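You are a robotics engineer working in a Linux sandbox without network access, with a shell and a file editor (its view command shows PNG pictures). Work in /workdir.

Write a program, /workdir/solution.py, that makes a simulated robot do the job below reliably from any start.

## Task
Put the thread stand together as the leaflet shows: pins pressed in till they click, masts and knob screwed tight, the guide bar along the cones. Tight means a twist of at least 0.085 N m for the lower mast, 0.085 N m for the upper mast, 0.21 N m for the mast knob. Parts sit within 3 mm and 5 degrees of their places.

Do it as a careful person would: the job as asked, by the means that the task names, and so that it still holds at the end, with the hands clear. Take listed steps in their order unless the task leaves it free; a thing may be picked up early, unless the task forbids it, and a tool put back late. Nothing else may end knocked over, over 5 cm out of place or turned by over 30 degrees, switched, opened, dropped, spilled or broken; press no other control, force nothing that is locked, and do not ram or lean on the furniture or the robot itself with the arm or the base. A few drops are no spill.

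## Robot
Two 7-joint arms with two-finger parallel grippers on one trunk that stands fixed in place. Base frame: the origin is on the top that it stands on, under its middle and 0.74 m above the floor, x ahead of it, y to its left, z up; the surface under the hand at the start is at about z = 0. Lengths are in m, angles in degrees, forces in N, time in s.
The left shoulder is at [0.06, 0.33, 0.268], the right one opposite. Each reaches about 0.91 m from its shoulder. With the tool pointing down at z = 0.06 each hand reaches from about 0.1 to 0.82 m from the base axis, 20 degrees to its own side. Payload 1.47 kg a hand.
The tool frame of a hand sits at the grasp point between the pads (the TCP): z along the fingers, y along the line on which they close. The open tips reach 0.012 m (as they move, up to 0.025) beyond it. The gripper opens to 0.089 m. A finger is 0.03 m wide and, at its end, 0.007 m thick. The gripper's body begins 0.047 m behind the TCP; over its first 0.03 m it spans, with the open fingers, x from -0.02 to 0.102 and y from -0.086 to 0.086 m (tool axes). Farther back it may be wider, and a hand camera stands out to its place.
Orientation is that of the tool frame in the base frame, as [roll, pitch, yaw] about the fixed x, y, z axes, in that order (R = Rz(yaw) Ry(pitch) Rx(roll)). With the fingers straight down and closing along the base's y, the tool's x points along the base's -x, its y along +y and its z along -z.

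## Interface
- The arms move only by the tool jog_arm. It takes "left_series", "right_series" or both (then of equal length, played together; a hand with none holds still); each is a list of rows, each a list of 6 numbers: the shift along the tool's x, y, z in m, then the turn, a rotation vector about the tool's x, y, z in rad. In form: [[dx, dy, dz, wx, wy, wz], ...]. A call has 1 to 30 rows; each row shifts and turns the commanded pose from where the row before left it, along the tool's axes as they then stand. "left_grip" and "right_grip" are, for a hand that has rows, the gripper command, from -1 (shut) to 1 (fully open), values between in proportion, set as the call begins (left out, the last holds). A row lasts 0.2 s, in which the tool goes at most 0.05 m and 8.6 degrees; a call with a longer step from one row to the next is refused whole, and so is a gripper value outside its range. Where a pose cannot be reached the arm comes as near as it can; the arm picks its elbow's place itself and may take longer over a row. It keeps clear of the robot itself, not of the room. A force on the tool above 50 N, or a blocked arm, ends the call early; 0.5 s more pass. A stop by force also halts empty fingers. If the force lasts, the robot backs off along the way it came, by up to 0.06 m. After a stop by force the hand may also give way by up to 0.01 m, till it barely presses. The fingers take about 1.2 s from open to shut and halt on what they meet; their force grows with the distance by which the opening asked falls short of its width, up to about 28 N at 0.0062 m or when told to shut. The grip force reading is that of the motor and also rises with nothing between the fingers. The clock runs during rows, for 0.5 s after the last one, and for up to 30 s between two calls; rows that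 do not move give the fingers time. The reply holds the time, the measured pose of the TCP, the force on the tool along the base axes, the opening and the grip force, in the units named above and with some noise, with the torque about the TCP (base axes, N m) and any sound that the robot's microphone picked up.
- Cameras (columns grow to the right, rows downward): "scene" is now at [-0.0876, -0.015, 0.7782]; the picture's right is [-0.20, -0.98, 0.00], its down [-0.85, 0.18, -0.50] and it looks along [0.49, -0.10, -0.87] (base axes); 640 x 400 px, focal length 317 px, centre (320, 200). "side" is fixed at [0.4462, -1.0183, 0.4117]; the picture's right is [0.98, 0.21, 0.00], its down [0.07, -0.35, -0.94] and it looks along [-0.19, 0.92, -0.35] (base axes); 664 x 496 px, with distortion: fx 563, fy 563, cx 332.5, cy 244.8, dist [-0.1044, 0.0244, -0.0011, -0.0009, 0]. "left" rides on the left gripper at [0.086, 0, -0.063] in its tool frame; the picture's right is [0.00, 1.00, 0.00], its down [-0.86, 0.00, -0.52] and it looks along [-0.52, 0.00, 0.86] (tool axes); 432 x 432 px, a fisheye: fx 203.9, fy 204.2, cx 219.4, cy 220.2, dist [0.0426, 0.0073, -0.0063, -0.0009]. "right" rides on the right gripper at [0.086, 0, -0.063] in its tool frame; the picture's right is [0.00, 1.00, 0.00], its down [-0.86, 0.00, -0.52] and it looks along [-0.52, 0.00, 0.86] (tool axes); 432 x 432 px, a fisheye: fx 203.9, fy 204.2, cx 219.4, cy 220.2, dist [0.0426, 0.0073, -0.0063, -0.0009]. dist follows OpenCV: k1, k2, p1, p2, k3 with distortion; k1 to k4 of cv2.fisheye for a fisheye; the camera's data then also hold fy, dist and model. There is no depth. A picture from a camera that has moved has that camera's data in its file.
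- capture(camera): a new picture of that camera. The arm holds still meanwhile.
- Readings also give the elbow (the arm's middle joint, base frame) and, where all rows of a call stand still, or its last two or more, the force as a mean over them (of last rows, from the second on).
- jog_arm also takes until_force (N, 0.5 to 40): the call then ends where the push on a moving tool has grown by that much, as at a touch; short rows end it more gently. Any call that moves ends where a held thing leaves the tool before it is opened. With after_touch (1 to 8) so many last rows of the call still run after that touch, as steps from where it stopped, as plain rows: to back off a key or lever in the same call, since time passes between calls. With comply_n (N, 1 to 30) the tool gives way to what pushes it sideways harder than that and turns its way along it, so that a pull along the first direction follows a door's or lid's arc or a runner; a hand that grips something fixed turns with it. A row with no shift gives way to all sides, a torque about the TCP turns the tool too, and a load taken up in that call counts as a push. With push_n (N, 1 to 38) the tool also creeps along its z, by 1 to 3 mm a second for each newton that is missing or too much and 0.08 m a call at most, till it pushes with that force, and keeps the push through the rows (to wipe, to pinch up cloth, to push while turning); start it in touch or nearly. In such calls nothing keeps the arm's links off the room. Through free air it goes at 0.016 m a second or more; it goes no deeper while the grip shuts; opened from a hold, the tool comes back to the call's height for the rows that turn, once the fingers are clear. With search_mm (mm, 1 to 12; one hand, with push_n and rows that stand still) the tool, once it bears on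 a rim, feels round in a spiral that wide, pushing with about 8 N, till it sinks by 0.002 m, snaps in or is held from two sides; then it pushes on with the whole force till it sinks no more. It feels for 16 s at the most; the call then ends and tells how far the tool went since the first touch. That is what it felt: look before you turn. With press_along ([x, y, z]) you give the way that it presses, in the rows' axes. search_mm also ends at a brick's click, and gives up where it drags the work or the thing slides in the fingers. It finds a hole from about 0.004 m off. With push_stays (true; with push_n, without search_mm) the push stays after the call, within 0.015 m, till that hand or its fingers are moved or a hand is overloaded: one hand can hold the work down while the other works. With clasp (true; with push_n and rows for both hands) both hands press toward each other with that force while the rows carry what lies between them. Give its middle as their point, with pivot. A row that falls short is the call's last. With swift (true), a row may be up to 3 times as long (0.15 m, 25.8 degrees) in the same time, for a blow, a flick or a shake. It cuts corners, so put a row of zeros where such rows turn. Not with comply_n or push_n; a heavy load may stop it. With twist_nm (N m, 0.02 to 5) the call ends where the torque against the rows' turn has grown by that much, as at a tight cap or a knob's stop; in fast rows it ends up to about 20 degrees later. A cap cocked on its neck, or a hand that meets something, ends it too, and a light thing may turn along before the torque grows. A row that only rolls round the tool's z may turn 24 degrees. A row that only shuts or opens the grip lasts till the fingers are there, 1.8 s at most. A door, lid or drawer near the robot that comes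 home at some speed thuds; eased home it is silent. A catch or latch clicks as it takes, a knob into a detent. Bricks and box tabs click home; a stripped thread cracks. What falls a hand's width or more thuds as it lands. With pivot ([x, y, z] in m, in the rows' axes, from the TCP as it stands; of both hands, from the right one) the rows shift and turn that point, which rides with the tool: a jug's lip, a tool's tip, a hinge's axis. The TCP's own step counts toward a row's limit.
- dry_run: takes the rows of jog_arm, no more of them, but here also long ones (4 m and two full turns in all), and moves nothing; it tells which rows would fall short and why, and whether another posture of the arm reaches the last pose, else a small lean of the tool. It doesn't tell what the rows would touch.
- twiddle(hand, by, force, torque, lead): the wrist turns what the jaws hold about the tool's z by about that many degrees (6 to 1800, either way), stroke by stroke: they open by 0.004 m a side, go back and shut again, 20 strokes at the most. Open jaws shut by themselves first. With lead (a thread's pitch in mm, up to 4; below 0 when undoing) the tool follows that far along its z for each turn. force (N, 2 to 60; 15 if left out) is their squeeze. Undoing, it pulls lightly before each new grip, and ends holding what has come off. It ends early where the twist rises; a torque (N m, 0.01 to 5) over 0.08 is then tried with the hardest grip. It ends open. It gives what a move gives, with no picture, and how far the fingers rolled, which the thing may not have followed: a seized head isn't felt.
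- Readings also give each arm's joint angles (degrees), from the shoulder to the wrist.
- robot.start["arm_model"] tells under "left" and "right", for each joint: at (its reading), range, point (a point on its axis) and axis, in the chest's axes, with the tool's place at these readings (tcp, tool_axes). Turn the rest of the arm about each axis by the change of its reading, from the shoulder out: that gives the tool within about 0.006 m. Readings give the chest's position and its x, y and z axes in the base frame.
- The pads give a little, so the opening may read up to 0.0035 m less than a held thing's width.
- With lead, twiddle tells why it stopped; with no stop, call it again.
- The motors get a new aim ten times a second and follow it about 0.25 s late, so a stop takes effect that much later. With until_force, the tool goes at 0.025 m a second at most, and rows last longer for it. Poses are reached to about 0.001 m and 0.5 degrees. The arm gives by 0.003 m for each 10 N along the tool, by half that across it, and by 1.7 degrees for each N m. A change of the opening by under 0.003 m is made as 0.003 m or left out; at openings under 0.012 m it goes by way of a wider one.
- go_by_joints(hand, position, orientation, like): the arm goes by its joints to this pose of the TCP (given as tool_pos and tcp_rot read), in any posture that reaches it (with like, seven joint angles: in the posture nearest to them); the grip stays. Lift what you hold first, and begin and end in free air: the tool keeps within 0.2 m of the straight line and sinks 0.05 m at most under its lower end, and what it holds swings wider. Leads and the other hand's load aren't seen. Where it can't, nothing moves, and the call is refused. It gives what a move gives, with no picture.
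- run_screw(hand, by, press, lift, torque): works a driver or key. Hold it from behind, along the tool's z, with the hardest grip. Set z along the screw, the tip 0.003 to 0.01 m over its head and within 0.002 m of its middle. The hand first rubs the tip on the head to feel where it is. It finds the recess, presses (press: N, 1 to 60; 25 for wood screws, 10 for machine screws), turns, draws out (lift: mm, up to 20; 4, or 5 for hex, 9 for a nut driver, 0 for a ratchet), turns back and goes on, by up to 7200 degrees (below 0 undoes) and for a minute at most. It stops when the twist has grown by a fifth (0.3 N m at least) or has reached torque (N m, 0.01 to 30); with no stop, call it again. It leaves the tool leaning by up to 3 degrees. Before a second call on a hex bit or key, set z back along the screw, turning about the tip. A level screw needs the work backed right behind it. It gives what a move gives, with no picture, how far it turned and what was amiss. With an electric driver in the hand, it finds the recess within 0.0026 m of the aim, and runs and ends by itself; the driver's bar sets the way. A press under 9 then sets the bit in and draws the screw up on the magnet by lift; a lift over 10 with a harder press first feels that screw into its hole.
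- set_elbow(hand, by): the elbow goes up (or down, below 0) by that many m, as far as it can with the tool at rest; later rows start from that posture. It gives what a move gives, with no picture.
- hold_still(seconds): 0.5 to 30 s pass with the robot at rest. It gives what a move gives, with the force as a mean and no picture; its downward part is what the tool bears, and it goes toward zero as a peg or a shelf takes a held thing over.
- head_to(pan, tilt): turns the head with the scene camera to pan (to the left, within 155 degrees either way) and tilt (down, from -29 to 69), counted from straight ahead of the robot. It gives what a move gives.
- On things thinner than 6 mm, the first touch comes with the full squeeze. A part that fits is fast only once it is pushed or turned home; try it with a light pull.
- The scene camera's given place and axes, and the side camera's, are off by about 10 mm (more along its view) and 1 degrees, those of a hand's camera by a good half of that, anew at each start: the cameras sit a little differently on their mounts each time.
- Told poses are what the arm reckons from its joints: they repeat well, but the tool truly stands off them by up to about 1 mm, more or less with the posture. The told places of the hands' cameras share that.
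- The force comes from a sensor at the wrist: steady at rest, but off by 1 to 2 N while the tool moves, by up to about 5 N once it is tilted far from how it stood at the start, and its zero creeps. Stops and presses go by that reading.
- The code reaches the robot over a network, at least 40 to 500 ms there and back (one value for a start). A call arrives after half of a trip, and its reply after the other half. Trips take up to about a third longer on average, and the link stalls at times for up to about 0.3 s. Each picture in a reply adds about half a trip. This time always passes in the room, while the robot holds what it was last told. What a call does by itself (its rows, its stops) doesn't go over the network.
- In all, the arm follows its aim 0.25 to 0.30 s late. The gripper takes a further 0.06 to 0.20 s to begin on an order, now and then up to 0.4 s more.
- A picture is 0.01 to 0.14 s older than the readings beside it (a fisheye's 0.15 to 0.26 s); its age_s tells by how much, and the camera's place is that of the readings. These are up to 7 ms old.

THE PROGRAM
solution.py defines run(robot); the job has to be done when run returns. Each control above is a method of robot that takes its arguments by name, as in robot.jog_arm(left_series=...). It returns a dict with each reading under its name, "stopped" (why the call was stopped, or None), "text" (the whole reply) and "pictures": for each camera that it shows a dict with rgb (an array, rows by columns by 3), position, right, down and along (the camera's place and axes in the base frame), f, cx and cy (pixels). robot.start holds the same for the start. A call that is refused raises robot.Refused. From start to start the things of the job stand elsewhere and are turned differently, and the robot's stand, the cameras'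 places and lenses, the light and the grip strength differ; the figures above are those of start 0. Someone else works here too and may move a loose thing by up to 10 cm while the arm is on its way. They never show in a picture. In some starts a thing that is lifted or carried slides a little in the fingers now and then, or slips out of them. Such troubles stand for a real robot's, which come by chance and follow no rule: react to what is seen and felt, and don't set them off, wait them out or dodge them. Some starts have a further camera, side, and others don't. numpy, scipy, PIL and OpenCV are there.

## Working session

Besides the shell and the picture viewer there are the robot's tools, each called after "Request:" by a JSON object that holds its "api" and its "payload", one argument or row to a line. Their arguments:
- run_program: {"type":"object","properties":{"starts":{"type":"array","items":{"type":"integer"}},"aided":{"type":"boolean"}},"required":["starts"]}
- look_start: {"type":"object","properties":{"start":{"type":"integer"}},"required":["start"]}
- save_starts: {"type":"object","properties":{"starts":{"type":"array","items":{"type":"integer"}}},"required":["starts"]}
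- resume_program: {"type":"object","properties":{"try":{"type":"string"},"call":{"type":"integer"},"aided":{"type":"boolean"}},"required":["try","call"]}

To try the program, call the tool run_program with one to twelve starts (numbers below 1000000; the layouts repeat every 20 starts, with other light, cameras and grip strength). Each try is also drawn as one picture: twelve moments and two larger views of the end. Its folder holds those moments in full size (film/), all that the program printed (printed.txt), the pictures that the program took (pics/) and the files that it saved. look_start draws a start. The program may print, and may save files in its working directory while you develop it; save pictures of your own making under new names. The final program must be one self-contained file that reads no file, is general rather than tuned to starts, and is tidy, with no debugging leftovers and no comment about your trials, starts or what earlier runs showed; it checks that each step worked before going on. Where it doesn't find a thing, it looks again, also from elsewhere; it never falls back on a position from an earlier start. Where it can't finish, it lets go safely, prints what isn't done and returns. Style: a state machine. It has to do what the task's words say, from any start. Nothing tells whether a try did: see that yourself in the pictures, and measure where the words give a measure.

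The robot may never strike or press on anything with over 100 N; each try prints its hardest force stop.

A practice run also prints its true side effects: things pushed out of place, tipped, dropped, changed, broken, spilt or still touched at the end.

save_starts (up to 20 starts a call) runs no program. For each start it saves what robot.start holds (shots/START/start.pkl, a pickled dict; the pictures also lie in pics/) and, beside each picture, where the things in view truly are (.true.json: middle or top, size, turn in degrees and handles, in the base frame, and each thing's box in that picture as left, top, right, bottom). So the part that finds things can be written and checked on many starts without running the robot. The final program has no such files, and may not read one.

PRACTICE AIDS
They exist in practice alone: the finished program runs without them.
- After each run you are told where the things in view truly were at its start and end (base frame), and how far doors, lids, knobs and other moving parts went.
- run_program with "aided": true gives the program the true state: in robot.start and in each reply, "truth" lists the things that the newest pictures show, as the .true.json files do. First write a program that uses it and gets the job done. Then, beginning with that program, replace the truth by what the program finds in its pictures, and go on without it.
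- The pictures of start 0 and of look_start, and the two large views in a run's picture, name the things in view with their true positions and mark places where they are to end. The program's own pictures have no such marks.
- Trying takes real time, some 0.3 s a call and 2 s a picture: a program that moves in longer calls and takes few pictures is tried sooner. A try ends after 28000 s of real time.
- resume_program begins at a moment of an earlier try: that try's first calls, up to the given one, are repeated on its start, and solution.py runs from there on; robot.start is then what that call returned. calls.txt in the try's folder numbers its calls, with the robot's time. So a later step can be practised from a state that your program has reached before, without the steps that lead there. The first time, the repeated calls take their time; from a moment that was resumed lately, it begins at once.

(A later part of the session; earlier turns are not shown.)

```bash
cd /workdir && cat src/45_plan.py src/35_find.py
```

```text
# ---------------------------------------------------------------- planning grasps

STAND = Kind("stud and ring", None, (Drum((20, 7), (33, 7), at=STUD), Drum((20, 44), (28, 44), at=RING)))
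COLUMN = Kind("column", None, (Drum((0, 130), (20, 130)), Drum((20, 105), (300, 105))))
POST = Kind("head post", None, (Drum((0, 100), (700, 100)),))
EASEL = Kind("leaflet", None, (Box((-210, 210), (-120, 0), (0, 306)),))
UNSEEN = Kind("what has not been seen yet", None, (Box((-1000, 1000), (-1000, 1000), (0, 270)),))
RACK = Kind("pin rack", None, (Box((-35, 35), (-16, 16), (-10, 12)),))
RESTS = Kind("bar rests", None, (Box((-64, -52), (-21, 21), (-10, 0)), Box((52, 64), (-21, 21), (-10, 0))))
LEAFLET_GIVE = 0.006  # the leaflet slides away from a finger that grazes it


def clearance(points, obstacles, most=0.05):
    """The least distance of the points from the obstacles, if under `most`."""
    least = most
    for thing in obstacles:
        near = points[np.sum((points - thing.centre) ** 2, axis=1) < (thing.kind.size + least) ** 2]
        if len(near):
            least = min(least, float(thing.distance(near).min()) + LEAFLET_GIVE * (thing.kind is EASEL))
    return least


@dataclass(eq=False)
class Step:
    """One step of the leaflet.  Heights are those of the part's foot over the table."""
    name: str
    kind: Kind
    place: np.ndarray  # in the base's frame
    meets: float  # where the part first meets what takes it
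    rests: float  # where it rests once it is put on
    home: float  # where it ends, after pressing or screwing
    grips: tuple  # (x, z) in mm: points of the part for the middle of the pads
    torque: float = 0.0
    rolled: float = 0.0  # how far it has been screwed since it was put on
    part: Thing = None  # once the step is done

    @property
    def needs_force(self):
        return self.home < self.rests

    @property
    def slack(self):
        """How much higher than expected the part may seem to rest."""
        return min(0.005, 0.6 * (self.meets - self.rests))

    def seat(self, base, height):
        return base @ frame(flat(self.place) + Z * height)

    def holds(self, thing, base):
        """Whether a thing stands in this place, though perhaps not home."""
        foot = apply(inverse(self.seat(base, self.rests)), thing.pose[:3, 3])
        askew = not thing.kind.round and abs(thing.pose[:3, 0] @ base[:3, 1]) > 0.06
        return gap(foot, 0 * Z) < 0.004 and self.home - self.rests - 0.006 < foot[2] < 0.005 and thing.tilt < 8 and not askew


def leaflet_steps():
    sides = ("left", "middle", "right")
    return ([Step(f"{side} pin", PIN, hole, 0.020, 0.018, 0.008, ((0, 37),)) for side, hole in zip(sides, HOLES)]
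            + [Step(f"{side} holder", HOLDER, hole, 0.093, 0.023, 0.023, ((0, 27), (0, 33))) for side, hole in zip(sides, HOLES)]
            + [Step("pincushion", CUSHION, RING, 0.028, 0.020, 0.020, ((0, 31), (0, 25))),
               Step("lower mast", LOWER_MAST, STUD, 0.033, 0.024, 0.020, ((0, 72), (0, 86)), torque=0.2)]
            + [Step(kind.name, kind, hole, 0.093, 0.026, 0.026, ((0, 58), (0, 72))) for kind, hole in zip(CONES, HOLES)]
            + [Step("upper mast", UPPER_MAST, STUD, 0.138, 0.125, 0.120, ((0, 58), (0, 70)), torque=0.2),
               Step("guide bar", BAR, STUD, 0.223, 0.205, 0.205, ((0, 11), (28, 11), (-28, 11), (86, 11), (-86, 11))),
               Step("knob", KNOB, STUD, 0.223, 0.219, 0.213, ((0, 21), (0, 12)), torque=0.27)])


@dataclass
class Grasp:
    """A way to hold a part."""
    pose: np.ndarray  # of the tool at the part
    hold: np.ndarray  # of the part in the tool frame
    width: float
    opening: float
    backoff: float  # along the tool, from where the finger tips are well clear of the part
    cost: float

    @property
    def lean(self):
        return between(self.hold[:3, 2], -Z)

    def before(self, pose):
        return pose @ frame(-Z * self.backoff)

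    def load(self, kind):
        """The points of the gripper and of the part in it, also as it hangs after a slide."""
        part = apply(self.hold, kind.skin[::7])
        return np.vstack([gripper_points(self.width), part, part + 0.02 * Z])


def grasp_at(part, rotation, point, supports):
    """The deepest grasp with the tool turned so and its pads aimed at a point of the part, or None."""
    kind = part.kind
    aim = apply(part.pose, point)
    local = (apply(part.pose, kind.skin) - aim) @ rotation
    lane = local[np.abs(local[:, 0]) < 0.016]
    width = 2 * np.abs(lane[np.abs(lane[:, 2]) < 0.017, 1]).max()
    opening = min(OPEN, width + 0.018)
    pads = np.vstack([gripper_points(width), gripper_points(opening)])
    pads = pads[pads[:, 2] > -0.02]
    pose = frame(aim - rotation[:, 2] * (tip_reach(width) - 0.018), rotation)
    for _ in range(2):
        pose = pose @ frame(Z * max(0.0, sunk(apply(pose, pads), supports) + 0.0015) / rotation[2, 2])
    hold = inverse(pose) @ part.pose
    local = apply(hold, kind.skin)
    lane = local[np.abs(local[:, 0]) < 0.016]
    between_pads = lane[np.abs(lane[:, 2] - tip_reach(width) + 0.019) < 0.018]
    if not len(between_pads) or np.abs(between_pads[:, 1]).max() < 0.45 * width - 0.001:
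        return None
    width = 2 * np.abs(between_pads[:, 1]).max()
    bearing_points = between_pads[np.abs(between_pads[:, 1]) > width / 2 - 0.001]
    bite = min(tip_reach(width) - bearing_points[:, 2].min(), 0.018)
    if bite < 0.003 or part.distance(apply(pose, gripper_points(width + 0.004))).min() < 0.001:
        return None
    backoff = tip_reach(opening) - lane[:, 2].min() + 0.03
    return Grasp(pose, hold, width, opening, backoff, 1.5 * (1 - bite / 0.018) ** 2 + 30 * abs(point[0]))


def grasps(step, part, supports, upright_only):
    """Ways to take the part, with the jaws closing across its axis and the tool leaning along it."""
    leans = (0,) if upright_only else (0, 20, 35, 50, 62, 76, 90, 120, 135, 150, 180)
    sides = range(0, 360, 15 if part.kind.round else 180)
    level = swing(part.pose[:3, 2], Z)
    spin = turn(Z, bearing(part.pose[:3, 2]) - bearing(level @ part.pose[:3, 0])) if part.lying else np.eye(3)
    for lean, about, (rank, (x, z)) in itertools.product({*leans, *np.negative(leans)}, sides, enumerate(step.grips)):
        rotation = part.pose[:3, :3] @ spin @ turn(Z, about) @ turn(Y, lean) @ DOWN
        slant = between(rotation[:, 2], -Z)
        if slant < 66 and abs(rotation[2, 1]) < 0.55:
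            grasp = grasp_at(part, rotation, np.array([x, 0, z]) / 1000, supports)
            if grasp:
                grasp.cost += (slant / 45) ** 2 + 0.3 * (lean != 0) + 0.1 * rank
                grasp.cost += 3.0 * (step.needs_force and lean != 0) + 6 * abs(rotation[2, 1]) * part.lying
                yield grasp


def crowding(grasp, pose, obstacles, supports):
    """The cost of bringing the tool to a pose along its axis; infinite if it would touch something."""
    hand = gripper_points(grasp.opening)
    if max(sunk(apply(pose, hand), supports), sunk(apply(pose, hand[hand[:, 2] < -0.04]), supports) + 0.007) > 0:
        return np.inf
    sweep = np.vstack([hand - Z * back for back in np.linspace(0, grasp.backoff, 4)])
    sweep = np.vstack([apply(pose, sweep), apply(shifted(pose, 0.04 * Z), hand), apply(shifted(pose, 0.08 * Z), hand)])
    room = clearance(sweep, obstacles, 0.014)
    return np.inf if room < 0.001 else 3.0 * (1 - room / 0.014) ** 2


def set_downs(grasp, kind, spot):
    """(tilt, tool pose) for the ways to stand or lay a held part on a level spot."""
    lean = np.degrees(np.arctan2(-grasp.hold[0, 2], -grasp.hold[2, 2]))
    lying = [side * kind.lies_at for side in (-1, 1) if kind.round]
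    for tilt in [0] * (kind is not PIN) + lying:
        slant = wrap(lean + tilt)
        for yaw in range(0, 360, 30) if abs(slant) < 66 else ():
            pose = frame(rotation=turn(Z, yaw) @ turn(Y, slant) @ DOWN)
            part = Thing(kind, pose @ grasp.hold)
            lowest = min(part.bottom, apply(pose, gripper_points(grasp.opening))[:, 2].min() - 0.001)
            if part.bottom - lowest < 0.006 * (tilt != 0) + 1e-6:
                yield abs(tilt), shifted(pose, spot - flat(part.centre) - Z * lowest)


def strain(arm, pose):
    """How awkward a pose is for an arm."""
    wrist = apply(pose, -0.25 * Z)
    near, far = gap(wrist, arm.foot), gap(pose[:3, 3], arm.foot)
    inward = max(0.0, (near - far) / 0.25) * ramp(near, 0.45, 0.7)
    return ((max(0.0, abs(arm.roll(pose)) - 70) / 55) ** 2 + (max(0.0, 0.24 - near) / 0.05) ** 2
            + (max(0.0, near - 0.45) / 0.2) ** 2 + (max(0.0, 0.2 - far) / 0.06) ** 2 + 3 * inward)


def alike(a, b):
    """Whether two tool poses are much the same."""
    return np.linalg.norm(a[:3, 3] - b[:3, 3]) < 0.04 and np.sum(a[:3, :3] * b[:3, :3]) > 2.89


@dataclass
class Plan:
    """Which arm takes a part, how, and where its tool goes with it."""
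    arm: Arm
    grasp: Grasp
    place: np.ndarray = None
    to_seat: bool = True  # else the part is only set down where it is easier to take


class Planner:
    """Finds the cheapest plan for a part.  Each test is made only once a plan is the cheapest left."""

    def __init__(self, table, step, part, ruled_out):
        self.table, self.step, self.part, self.ruled_out = table, step, part, list(ruled_out)
        self.obstacles = table.obstacles(but=part)
        self.in_place = step.holds(part, table.base)
        self.queue, self.count = [], itertools.count()

    def offer(self, cost, test, plan):
        if cost < np.inf:
            heapq.heappush(self.queue, (cost, next(self.count), test, plan))

    def best(self):
        table = self.table
        for grasp, arm in itertools.product(grasps(self.step, self.part, table.supports, self.in_place), table.arms):
            self.offer(grasp.cost + strain(arm, grasp.pose) + 1.5 * (arm not in table.out), self.take, Plan(arm, grasp))
        while self.queue and len(self.ruled_out) < 120:
            cost, _, test, plan = heapq.heappop(self.queue)
            poses = [pose for pose in (plan.grasp.pose, plan.place) if pose is not None]
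            if not any(arm is plan.arm and alike(pose, old) for arm, old in self.ruled_out for pose in poses):
                if test(cost, plan):
                    return plan
        raise Setback(f"there is no way to take the {self.part.kind.name}")

    def take(self, cost, plan):
        cost += crowding(plan.grasp, plan.grasp.pose, self.obstacles, self.table.supports)
        if self.in_place:
            self.offer(cost, self.reach, replace(plan, place=plan.grasp.pose))
            return
        self.offer(cost + 5.0, self.aside, plan)
        if plan.grasp.lean < 95:
            self.offer(cost, self.seat, plan)

    def offer_place(self, cost, plan):
        arm = plan.arm
        cost += (between(plan.place[:3, 2], -Z) / 45) ** 2 + abs(arm.roll(plan.place) - arm.roll(plan.grasp.pose)) / 400
        self.offer(cost + strain(arm, plan.place), self.put, plan)

    def seat(self, cost, plan):
        seat = self.step.seat(self.table.base, self.step.rests)
        for yaw in range(0, 360, 15 if self.part.kind.round else 180):
            self.offer_place(cost, replace(plan, place=seat @ frame(rotation=turn(Z, yaw)) @ inverse(plan.grasp.hold)))

    @cached_property
    def lay_bys(self):
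        return self.table.lay_bys(self.part)

    def aside(self, cost, plan):
        for more, spot in self.lay_bys:
            for tilt, place in set_downs(plan.grasp, self.part.kind, spot):
                if tilt < self.part.tilt - 45 or tilt < self.part.tilt + 45 and gap(spot, self.part.centre) > 0.06:
                    top = (place @ plan.grasp.hold)[:3, 2]
                    awkward = min(between(top, flat(arm.foot - spot)) + 200 * gap(arm.foot, spot) for arm in self.table.arms)
                    self.offer_place(cost + more + (tilt > 0) * (1 + awkward / 100), replace(plan, place=place, to_seat=False))

    def put(self, cost, plan):
        self.offer(cost + crowding(plan.grasp, plan.place, self.obstacles, self.table.supports), self.reach, plan)

    def reach(self, cost, plan):
        table, arm, grasp = self.table, plan.arm, plan.grasp
        table.make_room(arm)
        there = table.free_way(arm, grasp.before(grasp.pose)) + [grasp.pose]
        onward = table.way(arm, grasp.pose, shifted(plan.place, 0.06 * Z), grasp.load(self.part.kind), self.part)
        if table.allows(arm, there + onward + [plan.place], self.part):
            return True
        self.ruled_out.append((arm, plan.place if table.allows(arm, there, self.part) else grasp.pose))
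        return False
# ---------------------------------------------------------------- finding things

def likeness(view, colour):
    if colour not in view.maps:
        view.maps[colour] = colour(view).astype(np.float32)
    return view.maps[colour]


def patches(thing, view, coloured):
    """For each colour of a thing: where the view shows it, and which points of the outline bound it."""
    for colour, bounds in ((thing.kind.colour, coloured), (thing.kind.trim_colour, ~coloured)):
        if colour and bounds.any():
            yield likeness(view, colour), bounds


def outline(thing, view):
    """The thing's visible edges in its own frame: points, tangents, and which bound its colour."""
    kind, eye = thing.kind, apply(inverse(thing.pose), view.eye)
    march = np.linspace(-0.06, 0.06, 81)
    edges = []
    for solid in kind.solids:
        points, tangents = rim(solid.corners, eye)
        rays = points[:, None] + march[:, None] * unit(eye - points)[:, None]
        free = np.ones(len(points), bool)
        for other in set(kind.solids) - {solid}:
            alike = solid in kind.body and other in kind.body
            free &= other.distance(rays[:, alike | (march >= 0)]).min(axis=1) > 2e-4
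        edges.append((points[free], tangents[free], np.full(free.sum(), solid in kind.body)))
    return tuple(map(np.concatenate, zip(*edges)))


def facing_spots(thing, view):
    """For each spot that faces the camera: the image in which it stands out, and its rim."""
    eye = apply(inverse(thing.pose), view.eye)
    for spot in thing.kind.spots:
        disc = Drum((spot.z, spot.width)).corners + flat(spot.at) / 1000
        if spot.side * unit(eye - disc[0])[2] > 0.4:
            yield -getattr(view, spot.channel), *rim(disc, eye)


def agreement(thing, view):
    """How well a view bears out a thing, from 0 to 1, and the share of it that is in sight."""
    def across(image, points, tangents, reach):
        pixels, outward = normals(view, apply(thing.pose, points), tangents @ thing.pose[:3, :3].T)
        seen = sample(view.clear, pixels + 3 * outward) * sample(view.clear, pixels - 3 * outward) > 0.99
        sideways = outward[:, ::-1] * [1, -1]
        return [sample(image, pixels + step) for step in
                (-reach * outward, reach * outward, -reach * sideways, reach * sideways)] + [seen]

    points, tangents, coloured = outline(thing, view)
    inner, outer, before, behind, seen = across(view.colours, points, tangents, 1.5)
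    if seen.mean() < 0.3 or not (seen & coloured).any():
        return 0.0, 0.0
    change = np.linalg.norm(inner - outer, axis=1) - np.linalg.norm(before - behind, axis=1)
    marks = [ramp(change / (inner[:, 2] + outer[:, 2] + 1.0), 0.0, 0.12)[seen].mean()]
    depth = max(2.2, 0.09 * view.focal[0] * min(thing.kind.girth, 0.03) / np.linalg.norm(view.eye - thing.centre))
    for image, bounds in patches(thing, view, coloured):
        inner, outer = across(image, points, tangents, depth)[:2]
        if (seen & bounds).any():
            marks.append(0.02 + 0.98 * (inner * (1.0 - 0.7 * outer))[seen & bounds].mean())
    spots = [across(*spot, 1.5) for spot in facing_spots(thing, view)]
    spots = [ramp(inner - outer, 0.0, 0.1)[shown].mean() for inner, outer, _, _, shown in spots if shown.any()]
    if spots:
        marks.append(0.2 + 0.8 * np.mean(spots))
    return float(np.prod(marks) ** (1 / len(marks))), float(seen.mean())


def rate(thing, views):
    scores, shares = np.array([agreement(thing, view) for view in views]).T
    nearness = np.array([1 / np.linalg.norm(view.eye - thing.centre) for view in views])
    thing.score = float(np.average(scores, weights=shares * nearness ** 2) if shares.any() else 0.0)
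    return thing


def refine(thing, views, spread, axes=np.eye(3), reaches=(8, 4, 2, 2)):
    """Fits a thing's outline to the views; `spread` is its freedom along and about `axes`."""
    start, centre = thing.pose, thing.centre
    about = frame(centre, axes)
    spread = np.r_[spread[:3], np.radians(spread[3:]), 1.0] + 1e-6
    guess = np.zeros(7)
    thing = Thing(thing.kind, start, views=tuple(views))

    def posed(v):
        return about @ twisted(v[:6]) @ inverse(about) @ start

    for reach in reaches:
        traces = []
        for view in (view for view in views if view.shows(apply(thing.pose, thing.kind.corners)).any()):
            points, tangents, coloured = outline(thing, view)
            if reach > 4:
                traces += [trace(view, image, thing.pose, points[bounds], tangents[bounds], reach, 0.2)
                           for image, bounds in patches(thing, view, coloured)]
            else:
                traces.append(trace(view, view.colours, thing.pose, points, tangents, reach, 5.0))
                traces += [trace(view, image, thing.pose, *edge, reach, 0.05) for image, *edge in facing_spots(thing, view)]
        if not traces:
            break
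        guess = solve(lambda v: np.concatenate([t.misfit(posed(v), swell=v[6]) for t in traces]) * min(1, 3 / reach),
                      guess, spread)
        thing.pose = posed(guess)
    return rate(thing, views)


def hunches(kind, views, centre, reach, rotations, level, cell):
    """Rough poses round a spot of the table at which the views show a patch of the kind's colour."""
    grid = np.stack(np.meshgrid(*[np.arange(c - reach, c + reach, cell) for c in centre[:2]], [0.0]), -1)[:, :, 0]
    layers, found = {}, []

    def layer(offset):
        z = round(offset[2] / 0.01)
        if z not in layers:
            total, weight = 0.0, 1.0
            for view in views:
                pixels = view.project(grid + Z * z * 0.01)
                share = sample(view.clear, pixels) / np.sum((grid - view.eye) ** 2, axis=-1)
                total, weight = total + share * sample(likeness(view, kind.colour), pixels), weight + share
            layers[z] = (total / weight).astype(np.float32)
        return cv2.warpAffine(layers[z], np.c_[np.eye(2), -offset[:2] / cell], grid.shape[1::-1])

    body = np.vstack([solid.corners for solid in kind.body])
    for rotation in rotations:
        pose = frame(-rotation @ kind.middle, rotation)
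        pose[2, 3] += level - Thing(kind, pose).bottom
        corners = apply(pose, body)
        points, tangents = rim(corners, 10 * Z, kind.size / 60)
        outward = np.cross(Z, tangents)
        core = np.linspace(body.min(axis=0), body.max(axis=0), 12)[1:-1] * (Z if kind.round else X + Z)
        inner = np.vstack([points[::2] - 0.004 * outward[::2], apply(pose, core)])
        votes = np.mean([layer(p) for p in inner], axis=0) - np.mean([layer(p) for p in points + 0.007 * outward], axis=0)
        peaks = (votes == cv2.dilate(votes, np.ones((7, 7)))) & (votes > 0.08)
        found += [Thing(kind, shifted(pose, p), float(vote)) for p, vote in zip(grid[peaks], votes[peaks])]
    return sorted(found, key=lambda thing: -thing.score)


def distinct(things, distance, angle=181.0):
    """Drops things that nearly repeat a better one."""
    kept = []
    for thing in sorted(things, key=lambda t: -t.score):
        if not any(gap(thing.centre, other.centre) < distance
                   and between(thing.pose[:3, 2], other.pose[:3, 2]) < angle for other in kept):
            kept.append(thing)
    return kept


def settle(thing, views, supports, reaches=(4, 2, 2)):
    """Fits a loose thing, and sets it quite upright and quite on its support if it is nearly so."""
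    kind = thing.kind
    if kind.round:
        give = 1.0 if kind.thin and thing.tilt < 30 else 12.0
        thing = refine(thing, views, [0.006, 0.006, 0.005, give, give, 10.0], reaches=reaches)
    else:
        thing = refine(thing, views, [0.008, 0.006, 0.005, 0.0, 2.0, 10.0], thing.pose[:3, :3], reaches)
    rotation, upright = thing.pose[:3, :3], thing.tilt < (1.5 if kind is BAR else 5.0 if kind.size > 0.03 else 9.0)
    if upright:
        rotation = swing(rotation[:, 2], Z) @ rotation
    pose = frame(thing.centre, rotation) @ frame(-kind.middle)
    lifts = [sunk(apply(pose, kind.skin), supports)] + [kind.perch - pose[2, 3]] * (upright and kind.perch > 0)
    lift = min(lifts, key=abs)
    if abs(lift) < 0.004:
        spin = 0.0 if upright and kind.round else 3.0
        thing = refine(Thing(kind, shifted(pose, lift * Z)), views, [0.003, 0.003, 0, 0, 0, spin], reaches=(2, 2))
    odd = min(abs(thing.tilt - tilt) for tilt in kind.tilts) > 20
    thing.score -= 0.03 * (thing.tilt > 25) + 0.08 * odd + ramp(lift, 0.004, 0.05) + 0.12 * ramp(-lift, 0.004, 0.01)
    return thing


def search(kind, views, centre, reach, level, tilts, free):
    """Rough poses of things of a kind round a spot, the likeliest first; `free` tells where one could be."""
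    for tilt in tilts:
        yaws = range(0, 360 if kind.round else 180, 6 if kind.thin or kind is BAR else 15)
        rotations = [turn(Z, yaw) @ turn(X, tilt) for yaw in ([0] if kind.round and tilt % 180 == 0 else yaws)]
        rough = hunches(kind, views, centre, reach, rotations, level, 0.002 if kind.thin and not tilt else 0.004)
        yield from distinct(list(filter(free, rough[:400])), 0.012 if kind.thin else 0.02, 40)[:16 if kind.thin else 9]


def spot_flat(kind, views, centre, reach, rotations):
    """The likeliest place of a big thing on the table, or None."""
    rough = distinct(hunches(kind, views, centre, reach, rotations, 0.0, kind.size / 32), 0.02)
    fitted = [refine(thing, views, [0.015, 0.015, 0, 0, 0, 4], reaches=(12, 8, 5, 3)) for thing in rough[:8]]
    return max((thing for thing in fitted if thing.score > 0.5), key=lambda thing: thing.score, default=None)


def turns(pose, most, tilt=0):
    """Rotations that differ from a pose's by up to `most` about the vertical."""
    return [pose[:3, :3] @ turn(Z, yaw) @ turn(X, tilt) for yaw in range(-most, most + 1, 5)]
```

```bash
cd /workdir && cat src/00_head.py src/10_geometry.py src/15_solids.py src/20_view.py src/25_base.py src/30_parts.py
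```

```text
"""Puts the thread stand together in the order of its leaflet.

The hand cameras are first calibrated on the stand's base.  A state machine
then takes each part through FIND, PICK, (RIGHT,) FIT and CHECK.  Parts are
located by fitting their outlines to the pictures; every move is checked
against what is known to stand on the table.  Lengths are in metres and
angles in degrees; a pose is a 4 x 4 matrix in the robot's base frame.
"""
import heapq
import itertools
from contextlib import suppress
from dataclasses import dataclass, replace
from enum import Enum, auto
from functools import cache, cached_property

import cv2
import numpy as np
from scipy.optimize import least_squares
from scipy.spatial.transform import Rotation
# ---------------------------------------------------------------- geometry

X, Y, Z = np.eye(3)
DOWN = np.diag([1.0, -1.0, -1.0])  # fingers down, hand camera on the +x side


def unit(v):
    return v / (np.linalg.norm(v, axis=-1, keepdims=True) + 1e-12)


def wrap(angle):
    return (angle + 180.0) % 360.0 - 180.0


def bearing(v):
    return float(np.degrees(np.arctan2(v[1], v[0])))


def heading(angle):
    return np.array([np.cos(np.radians(angle)), np.sin(np.radians(angle)), 0.0])


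def flat(v):
    return np.array([v[0], v[1], 0.0])


def gap(a, b):
    """Level distance between two points."""
    return float(np.hypot(a[0] - b[0], a[1] - b[1]))


def between(a, b):
    """Angle between two directions."""
    return float(np.degrees(np.arccos(np.clip(unit(a) @ unit(b), -1.0, 1.0))))


def turn(axis, angle):
    return Rotation.from_rotvec(unit(np.asarray(axis, float)) * np.radians(angle)).as_matrix()


def swing(a, b):
    """The smallest rotation that takes direction a to direction b."""
    axis = np.cross(a, b)
    if np.linalg.norm(axis) < 1e-9:
        axis = np.cross(a, X if abs(a[0]) < 0.9 else Y)
    return turn(axis, between(a, b))


def frame(position=(0.0, 0.0, 0.0), rotation=np.eye(3)):
    pose = np.eye(4)
    pose[:3, :3], pose[:3, 3] = rotation, position
    return pose


def twisted(vector):
    """The pose given by a shift and a rotation vector."""
    return frame(vector[:3], Rotation.from_rotvec(vector[3:]).as_matrix())


def shifted(pose, shift):
    return frame(pose[:3, 3] + shift, pose[:3, :3])


def apply(pose, points):
    return np.asarray(points, float) @ pose[:3, :3].T + pose[:3, 3]


def inverse(pose):
    return frame(-pose[:3, :3].T @ pose[:3, 3], pose[:3, :3].T)


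def tool_rotation(yaw, along=-Z):
    """The tool pointing `along`, its camera on the side given by yaw."""
    return swing(-Z, along) @ turn(Z, yaw) @ DOWN


def tool_yaw(rotation):
    return bearing((swing(rotation[:, 2], -Z) @ rotation)[:, 0])


def step_between(a, b):
    """The jog row that leads from tool pose a to tool pose b."""
    step = inverse(a) @ b
    return np.r_[step[:3, 3], Rotation.from_matrix(step[:3, :3]).as_rotvec()]
def beyond(excess):
    """Signed distance from how far points lie outside each pair of faces."""
    return np.linalg.norm(np.maximum(excess, 0.0), axis=-1) + np.minimum(excess.max(axis=-1), 0.0)


class Drum:
    """A convex solid turned round an upright axis, given by (height, width) pairs in mm."""

    RING = np.array([heading(angle) for angle in range(0, 360, 10)])

    def __init__(self, *profile, at=(0.0, 0.0)):
        self.z, self.r = np.array(profile).T / [[1000.0], [2000.0]]
        self.at = flat(at)
        self.corners = self.rings(self.z)

    def rings(self, heights):
        return np.vstack([self.at + self.RING * np.interp(z, self.z, self.r) + Z * z for z in heights])

    def skin(self, step):
        """Points all over the side."""
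        return self.rings(np.union1d(self.z, np.arange(self.z[0], self.z[-1], step)))

    def distance(self, p):
        radial = np.hypot(p[..., 0] - self.at[0], p[..., 1] - self.at[1]) - np.interp(p[..., 2], self.z, self.r)
        axial = np.maximum(self.z[0] - p[..., 2], p[..., 2] - self.z[-1])
        return beyond(np.stack([radial, axial], axis=-1))


class Box:
    """A block between two bounds on each axis, given in mm."""

    def __init__(self, x, y, z):
        self.bounds = np.sort([x, y, z]) / 1000.0
        self.corners = np.array(list(itertools.product(*self.bounds)))

    def distance(self, p):
        return beyond(np.abs(p - self.bounds.mean(axis=1)) - np.ptp(self.bounds, axis=1) / 2)

    def skin(self, step):
        """Points all over the faces."""
        axes = [np.linspace(a, b, int(np.ceil((b - a) / step)) + 1) for a, b in self.bounds]
        points = np.array(list(itertools.product(*axes)))
        return points[self.distance(points) > -1e-6]
# ---------------------------------------------------------------- pictures

class View:
    """A picture and the camera that took it, corrected by `mount` and `tint`."""

    def __init__(self, picture, mount=np.eye(4), tint=1.0):
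        axes = np.column_stack([picture[key] for key in ("right", "down", "along")])
        self.told = frame(picture["position"], Rotation.from_matrix(axes).as_matrix())
        self.focal = np.array([picture["f"], picture.get("fy", picture["f"])])
        self.middle = np.array([picture["cx"], picture["cy"]])
        self.fisheye = picture["dist"] if picture.get("model") == "fisheye" else None
        self.raw = cv2.GaussianBlur(picture["rgb"].astype(np.float32), (0, 0), 0.7)
        self.clear = np.zeros(self.raw.shape[:2], np.float32)
        self.clear[3:-3, 3:-3] = 1.0
        if self.fisheye is not None:
            rows, columns = np.indices(self.clear.shape)
            self.clear *= np.hypot(columns - self.middle[0], rows - self.middle[1]) < 1.13 * self.focal[0]
        self.correct(mount, tint)

    def correct(self, mount, tint):
        self.pose = self.told @ mount
        self.eye = self.pose[:3, 3]
        self.rgb = (self.raw * tint).astype(np.float32)
        red, green, blue = np.log(self.rgb + 6.0).transpose(2, 0, 1)
        self.warmth, self.yellowness, self.light = red - green, green - blue, (red + green) / 2
        self.colours = self.rgb @ np.array([[1, 0, 0.2], [-1, 1, 0.2], [0, -1, 0.1]], np.float32)
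        self.maps = {}

    def bend(self, angle):
        return angle * np.polyval([*self.fisheye[::-1], 1.0], angle ** 2)

    def project(self, points, pose=None):
        p = apply(inverse(self.pose if pose is None else pose), points)
        if self.fisheye is None:
            return self.middle + self.focal * p[..., :2] / np.maximum(p[..., 2:], 1e-6)
        off = np.linalg.norm(p[..., :2], axis=-1, keepdims=True) + 1e-12
        angle = np.minimum(np.arctan2(off, p[..., 2:]), 1.5)
        return self.middle + self.focal * p[..., :2] * self.bend(angle) / off

    def rays(self, pixels):
        p = (np.asarray(pixels, float) - self.middle) / self.focal
        off = np.linalg.norm(p, axis=-1, keepdims=True) + 1e-12
        if self.fisheye is None:
            angle = np.arctan(off)
        else:
            angles = np.linspace(0.0, 1.45, 200)
            angle = np.interp(off, self.bend(angles), angles)
        return np.concatenate([p / off * np.sin(angle), np.cos(angle)], axis=-1) @ self.pose[:3, :3].T

    def on_level(self, pixels, z):
        rays = self.rays(pixels)
        return self.eye + rays * (z - self.eye[2]) / np.minimum(rays[..., 2:], -1e-3)

    def shows(self, points):
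        return sample(self.clear, self.project(points)) > 0.99

    def blank(self, points):
        """Marks the picture as hidden within the hull of these points."""
        hull = cv2.convexHull(self.project(points).round().astype(np.int32))
        cv2.fillConvexPoly(self.clear, hull, 0.0)
        cv2.polylines(self.clear, [hull], True, 0.0, 5)


def sample(image, pixels):
    """Reads an image between its pixels; zero outside of it."""
    listed = pixels.reshape(-1, 2).astype(np.float32)
    width = 1024
    padded = np.vstack([listed, np.zeros((width - len(listed) % width, 2), np.float32)])
    values = cv2.remap(image, padded.reshape(-1, width, 2), None, cv2.INTER_LINEAR)
    return values.reshape(len(padded), -1)[:len(listed)].reshape(pixels.shape[:-1] + image.shape[2:])


def rim(corners, eye, spacing=0.015):
    """Points on the outline of a convex solid seen from `eye`, and the way the outline runs."""
    rays = (corners - eye) @ swing(Z, corners.mean(axis=0) - eye)
    seen = rays[:, :2] / np.maximum(rays[:, 2:], 1e-4)
    order = cv2.convexHull((seen * 1000).astype(np.float32), returnPoints=False)[:, 0]
    loop = corners[np.r_[order, order[0]]]
    run = np.r_[0.0, np.cumsum(np.linalg.norm(np.diff(unit(loop - eye), axis=0), axis=1))]
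    stops = np.linspace(0.0, run[-1], max(12, int(run[-1] / spacing)), endpoint=False)

    def at(shift):
        return np.column_stack([np.interp((stops + shift) % run[-1], run, c) for c in loop.T])

    return at(0.0), unit(at(0.002) - at(-0.002))


def normals(view, points, tangents):
    """Picture points of an outline and the unit steps that lead out of it."""
    pixels = view.project(points)
    along = unit(view.project(points + 1e-4 * tangents) - pixels)
    return pixels, np.stack([along[..., 1], -along[..., 0]], axis=-1)


@dataclass
class Trace:
    """Where a picture shows the edges that belong to some points of a model."""
    view: View
    points: np.ndarray
    found: np.ndarray
    outward: np.ndarray
    weight: np.ndarray

    def misfit(self, pose, camera=None, swell=0.0):
        pixels = self.view.project(apply(pose, self.points), camera)
        return (np.sum((pixels - self.found) * self.outward, axis=1) + swell) * self.weight


def trace(view, image, pose, points, tangents, reach, full):
    """Seeks the steepest fall of `image` within `reach` pixels across an outline.

    A fall of `full` per pixel gets the whole weight; in a colour image any change counts.
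    """
    pixels, outward = normals(view, apply(pose, points), tangents @ pose[:3, :3].T)
    steps = np.arange(-reach - 1.0, reach + 1.01, 0.5)
    line = pixels[:, None] + steps[:, None] * outward[:, None]
    profile = sample(image, line)
    fall = profile[:, :-2] - profile[:, 2:]
    if fall.ndim == 3:
        fall = np.linalg.norm(fall, axis=2)
    steps = steps[1:-1]
    peak = np.argmax(fall * np.exp(-0.5 * (steps / reach) ** 2), axis=1)
    height = fall[np.arange(len(fall)), peak]
    mass = np.maximum(fall - 0.5 * height[:, None], 0.0) * (np.abs(steps - steps[peak, None]) <= 1.5) + 1e-9
    offset = mass @ steps / mass.sum(axis=1)
    weight = np.clip(height / full, 0.0, 1.0) * (sample(view.clear, line).min(axis=1) > 0.99)
    return Trace(view, points, pixels + offset[:, None] * outward, outward, weight)


def solve(misfit, start, spread):
    """Robust fit of parameters that are expected within `spread` of zero."""
    spread = np.asarray(spread, float)

    def terms(scaled):
        pixels = misfit(scaled * spread)
        return np.r_[np.sign(pixels) * np.sqrt(np.log1p((pixels / 0.6) ** 2)), 2.0 * scaled]

    return least_squares(terms, start / spread, method="lm", diff_step=None, xtol=1e-4, ftol=1e-4).x * spread
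# ---------------------------------------------------------------- the stand's base
# Its frame has x along the long side, to the left, and y from the stud to the holes.

BASE = Box((-125, 125), (-75, 75), (0, 20))
BASE_TOP = 0.020
HOLES = np.array([[x, 0.035, BASE_TOP] for x in (0.085, 0.0, -0.085)])
STUD = np.array([0.0, -0.045, BASE_TOP])
RING = np.array([-0.082, -0.040, BASE_TOP])
BORE = Drum((0, 8.5))
BASE_COLOUR = np.array([0.887, 1.0, 0.819])


def level_pose(x, y, yaw, z=0.0):
    return frame((x, y, z), turn(Z, yaw))


def spot_base(view):
    """The base's pose from a view of the whole table, or None."""
    cell = 0.003
    grid = np.stack(np.meshgrid(np.arange(-0.1, 0.8, cell), np.arange(-0.7, 0.7, cell), [BASE_TOP]), -1)[:, :, 0]
    pixels = view.project(grid)
    green = (sample(view.warmth, pixels) < -0.01) & (sample(view.yellowness, pixels) > 0.08)
    green = cv2.morphologyEx(green.astype(np.uint8), cv2.MORPH_OPEN, np.ones((5, 5)))
    for contour in cv2.findContours(green, cv2.RETR_EXTERNAL, cv2.CHAIN_APPROX_SIMPLE)[0]:
        centre, size, angle = cv2.minAreaRect(contour)
        filled = cv2.contourArea(contour) > 0.8 * size[0] * size[1]
        if filled and np.allclose(np.sort(size) * cell, (0.15, 0.25), atol=0.025):
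            x, y = grid[0, 0, :2] + cell * np.array(centre)
            return level_pose(x, y, (angle + 90.0 * (size[0] < size[1])) % 180.0)
    return None


def trace_sides(view, base, reach):
    points, tangents = rim(BASE.corners, apply(inverse(base), view.eye), 0.03)
    upper = points[:, 2] > BASE_TOP - 1e-4
    return trace(view, view.rgb[..., 1] - view.rgb[..., 0], base, points[upper], tangents[upper], reach, 8.0)


def trace_holes(view, base, reach):
    rims = [rim(BORE.corners + hole, apply(inverse(base), view.eye), 0.008) for hole in HOLES]
    return trace(view, -view.light, base, *map(np.vstack, zip(*rims)), reach, 0.1)


def calibrate(views, base):
    """Fits the base's pose and a hand camera's mount to views of the base; also gives the share that fits."""
    spread = [0.03, 0.03, 0.1] + [0.01] * 3 + [0.02] * 3 + [1.0]
    guess, start = np.zeros(10), base

    def poses(v):
        return start @ twisted([v[0], v[1], 0, 0, 0, v[2]]), twisted(v[3:9])

    for reach, holes in ((40, False), (20, False), (10, False), (5, False), (3, True), (2, True)):
        if holes and reach == 3:
            half_turn = frame(rotation=turn(Z, 180))
            sharp = [sum(trace_holes(v, pose, 2).weight.sum() for v in views) for pose in (base, base @ half_turn)]
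            start = base = base @ half_turn if sharp[1] > sharp[0] else base
            guess[:3] = 0.0
        sides = [trace_sides(view, base, reach) for view in views]
        bores = [trace_holes(view, base, reach) for view in views if holes]

        def misfit(v):
            pose, mount = poses(v)
            return np.concatenate([t.misfit(pose, t.view.told @ mount, v[9]) for t in sides]
                                  + [t.misfit(pose, t.view.told @ mount) for t in bores]) * min(1.0, 3.0 / reach)

        guess = solve(misfit, guess, spread)
        base, mount = poses(guess)
        for view in views:
            view.correct(mount, 1.0)
    errors = misfit(guess)
    return base, mount, float(np.mean(np.abs(errors[errors != 0]) < 1.0))


def colour_cast(views, base):
    """The channel gains that give the base its proper green."""
    face = apply(base, Box((-100, 100), (-50, 50), (20, 20)).skin(0.01))
    colours = np.vstack([sample(view.raw, view.project(face[view.shows(face)])) for view in views]) + 1.0
    return BASE_COLOUR / np.median(colours / colours[:, 1:2], axis=0)
# ---------------------------------------------------------------- the parts and their looks

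def ramp(value, none, full):
    return np.clip((value - none) / (full - none), 0.0, 1.0)


def usual(image, size, scale):
    """The median of each pixel's surroundings."""
    return cv2.medianBlur(np.clip(image * scale + 20, 0, 255).astype(np.uint8), size) / scale - 20 / scale


def white(view):
    return (ramp(view.yellowness, 0.28, 0.14) * ramp(view.warmth, -0.09, -0.04) * ramp(view.warmth, 0.35, 0.25)
            * ramp(view.light, 4.1, 4.6))


def steel(view):
    """Bare metal mirrors its surroundings, only duller or greyer."""
    duller = usual(view.light, 61, 40.0) - view.light
    greyer = usual(view.yellowness, 61, 200.0) - view.yellowness
    plain = ramp(view.yellowness, 0.85, 0.65) * ramp(view.yellowness, -0.2, -0.1) * ramp(view.warmth, 0.55, 0.4)
    return np.maximum(ramp(duller, 0.02, 0.2), ramp(greyer, 0.04, 0.16)) * plain * ramp(duller, 1.4, 1.0)


def dark(view):
    return ramp(usual(view.light, 121, 40.0) - view.light, 0.25, 0.7)


def black(view):
    return dark(view) * ramp(view.yellowness, 0.5, 0.3) * ramp(np.abs(view.warmth - 0.12), 0.35, 0.2)


def brown(view):
    return dark(view) * ramp(view.warmth, 0.3, 0.48) * ramp(view.warmth - view.yellowness, 0.7, 0.35)


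def crimson(view):
    return ramp(view.warmth - view.yellowness, 0.1, 0.55) * ramp(view.warmth, 1.9, 1.5)


def green(view):
    return ramp(view.warmth, 0.06, -0.04) * ramp(view.yellowness, 0.0, 0.06)


def pale(view):
    return ramp(usual(view.warmth, 201, 300.0) - view.warmth, -0.06, 0.06) * ramp(view.warmth, -0.08, -0.04)


def red(view):
    return ramp(view.warmth, 0.6, 1.2) * ramp(view.yellowness, -0.1, -0.02)


def yellow(view):
    return ramp(view.yellowness - 3 * view.warmth, 0.05, 0.35) * ramp(view.yellowness, 0.5, 0.8)


def blue(view):
    return ramp(view.yellowness, -0.05, -0.3) * ramp(view.warmth, 0.05, -0.1)


def brass(view):
    return ramp(view.yellowness - 1.5 * view.warmth, 0.15, 0.4) * ramp(view.warmth, 0.22, 0.33)


@dataclass
class Spot:
    """A disc on a thing, in mm, within which a channel of the picture is lower than round it."""
    z: float
    width: float
    at: tuple = (0, 0)
    side: int = 1
    channel: str = "light"


@dataclass(eq=False)
class Kind:
    """A sort of thing.  Its frame has z along its axis and the origin under its foot."""
    name: str
    colour: callable
    body: tuple  # solids that have this colour
    trim: tuple = ()  # its other solids
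    trim_colour: callable = None
    spots: tuple = ()
    tilts: tuple = (0, 90)  # of its axis, in the ways it can rest
    perch: float = 0.0  # its height in its rack, if it has one
    round: bool = True

    def __post_init__(self):
        self.solids = self.body + self.trim
        self.corners = np.vstack([solid.corners for solid in self.solids])
        self.middle = (self.corners.min(axis=0) + self.corners.max(axis=0)) / 2
        self.lies_at = min(self.tilts, key=lambda tilt: abs(tilt - 90))
        self.thin = self.colour in (steel, brass)
        self.girth = float(np.ptp(self.body[0].corners[:, 1]))
        self.size = float(np.linalg.norm(self.corners - self.middle, axis=1).max())

    @cached_property
    def skin(self):
        return np.vstack([solid.skin(0.003) for solid in self.solids])


def cone_kind(colour):
    return Kind(f"{colour.__name__} cone", colour, (Drum((10, 51), (13, 55.5), (86, 40.5), (91, 27)),),
                (Drum((0, 47), (10, 45)), Drum((91, 27.5), (99, 26))),
                spots=(Spot(99, 19), Spot(0, 40, side=-1)), tilts=(0, 60, 95))


PIN_COLLAR = 0.015  # the height of finger tips that rest on it
PITCH = 0.001  # of the threads
PIN = Kind("pin", steel, (Drum((0, 8), (80, 8), (85, 3)), Drum((12, 16), (14, 16))),
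           spots=(Spot(14, 16, channel="yellowness"),), tilts=(0, 94), perch=0.010)
HOLDER = Kind("holder", white, (Drum((0, 49), (4, 49)), Drum((4, 41), (35.5, 34.5))),
              spots=(Spot(35.5, 9), Spot(0, 9, side=-1)), tilts=(0, 102, 180))
CUSHION = Kind("pincushion", crimson, (Drum((21, 37), (27, 38.5), (33, 32), (36.5, 20), (38, 6)),),
               (Drum((0, 32), (2, 35), (21, 35.5)),), brown, tilts=(0, 87, 180))
LOWER_MAST = Kind("lower mast", steel, (Drum((0, 16), (100, 16)), Drum((100, 6), (118, 6))),
                  spots=(Spot(100, 16, channel="yellowness"),))
UPPER_MAST = Kind("upper mast", brass, (Drum((0, 16), (85, 16)),), (Drum((85, 6), (103, 6)),))
CONES = tuple(map(cone_kind, (red, yellow, blue)))
BAR = Kind("guide bar", white, (Box((-105, 105), (-10, 10), (0, 8)),),
           spots=tuple(Spot(8, 6, (x, 0)) for x in (-90, -30, 0, 30, 90)), tilts=(0,), perch=0.018, round=False)
KNOB = Kind("knob", black, (Drum((0, 18), (6, 18)), Drum((6, 30), (18, 30), (20, 20), (21, 6))), tilts=(0, 85, 180))
SLAB = Kind("base", green, (BASE,), spots=tuple(Spot(20, 8.5, 1000 * hole) for hole in HOLES), round=False)
PIN_BOARD, CONE_BOARD = (Kind("board", pale, (Box((-x, x), (-y, y), (0, 8)),), round=False)
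                         for x, y in ((110, 110), (130, 120)))
LEAFLET = Kind("leaflet", white, (Box((-210, 210), (-0.5, 0.5), (0, 300)),), tilts=(30,), round=False)


@dataclass(eq=False)
class Thing:
    kind: Kind
    pose: np.ndarray
    score: float = 0.0
    views: tuple = ()  # those it was found in

    @property
    def centre(self):
        return apply(self.pose, self.kind.middle)

    @property
    def tilt(self):
        return between(self.pose[:3, 2], Z)

    @property
    def lying(self):
        return 30 < self.tilt < 150

    @property
    def bottom(self):
        return float(apply(self.pose, self.kind.corners)[:, 2].min())

    def distance(self, points):
        local = apply(inverse(self.pose), points)
        return np.min([solid.distance(local) for solid in self.kind.solids], axis=0)


def ground(points, supports):
    """The height of the table, a board or the base under each point, or close beside it."""
    height = np.zeros(len(points))
    for support in supports:
        corner = support.kind.corners.max(axis=0)
        over = np.all(np.abs(apply(inverse(support.pose), points)[:, :2]) < corner[:2] + 0.002, axis=1)
        height = np.maximum(height, over * corner[2])
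    return height


def sunk(points, supports):
    """How far the deepest of the points lies under the table, a board or the base."""
    return float((ground(points, supports) - points[:, 2]).max())
```

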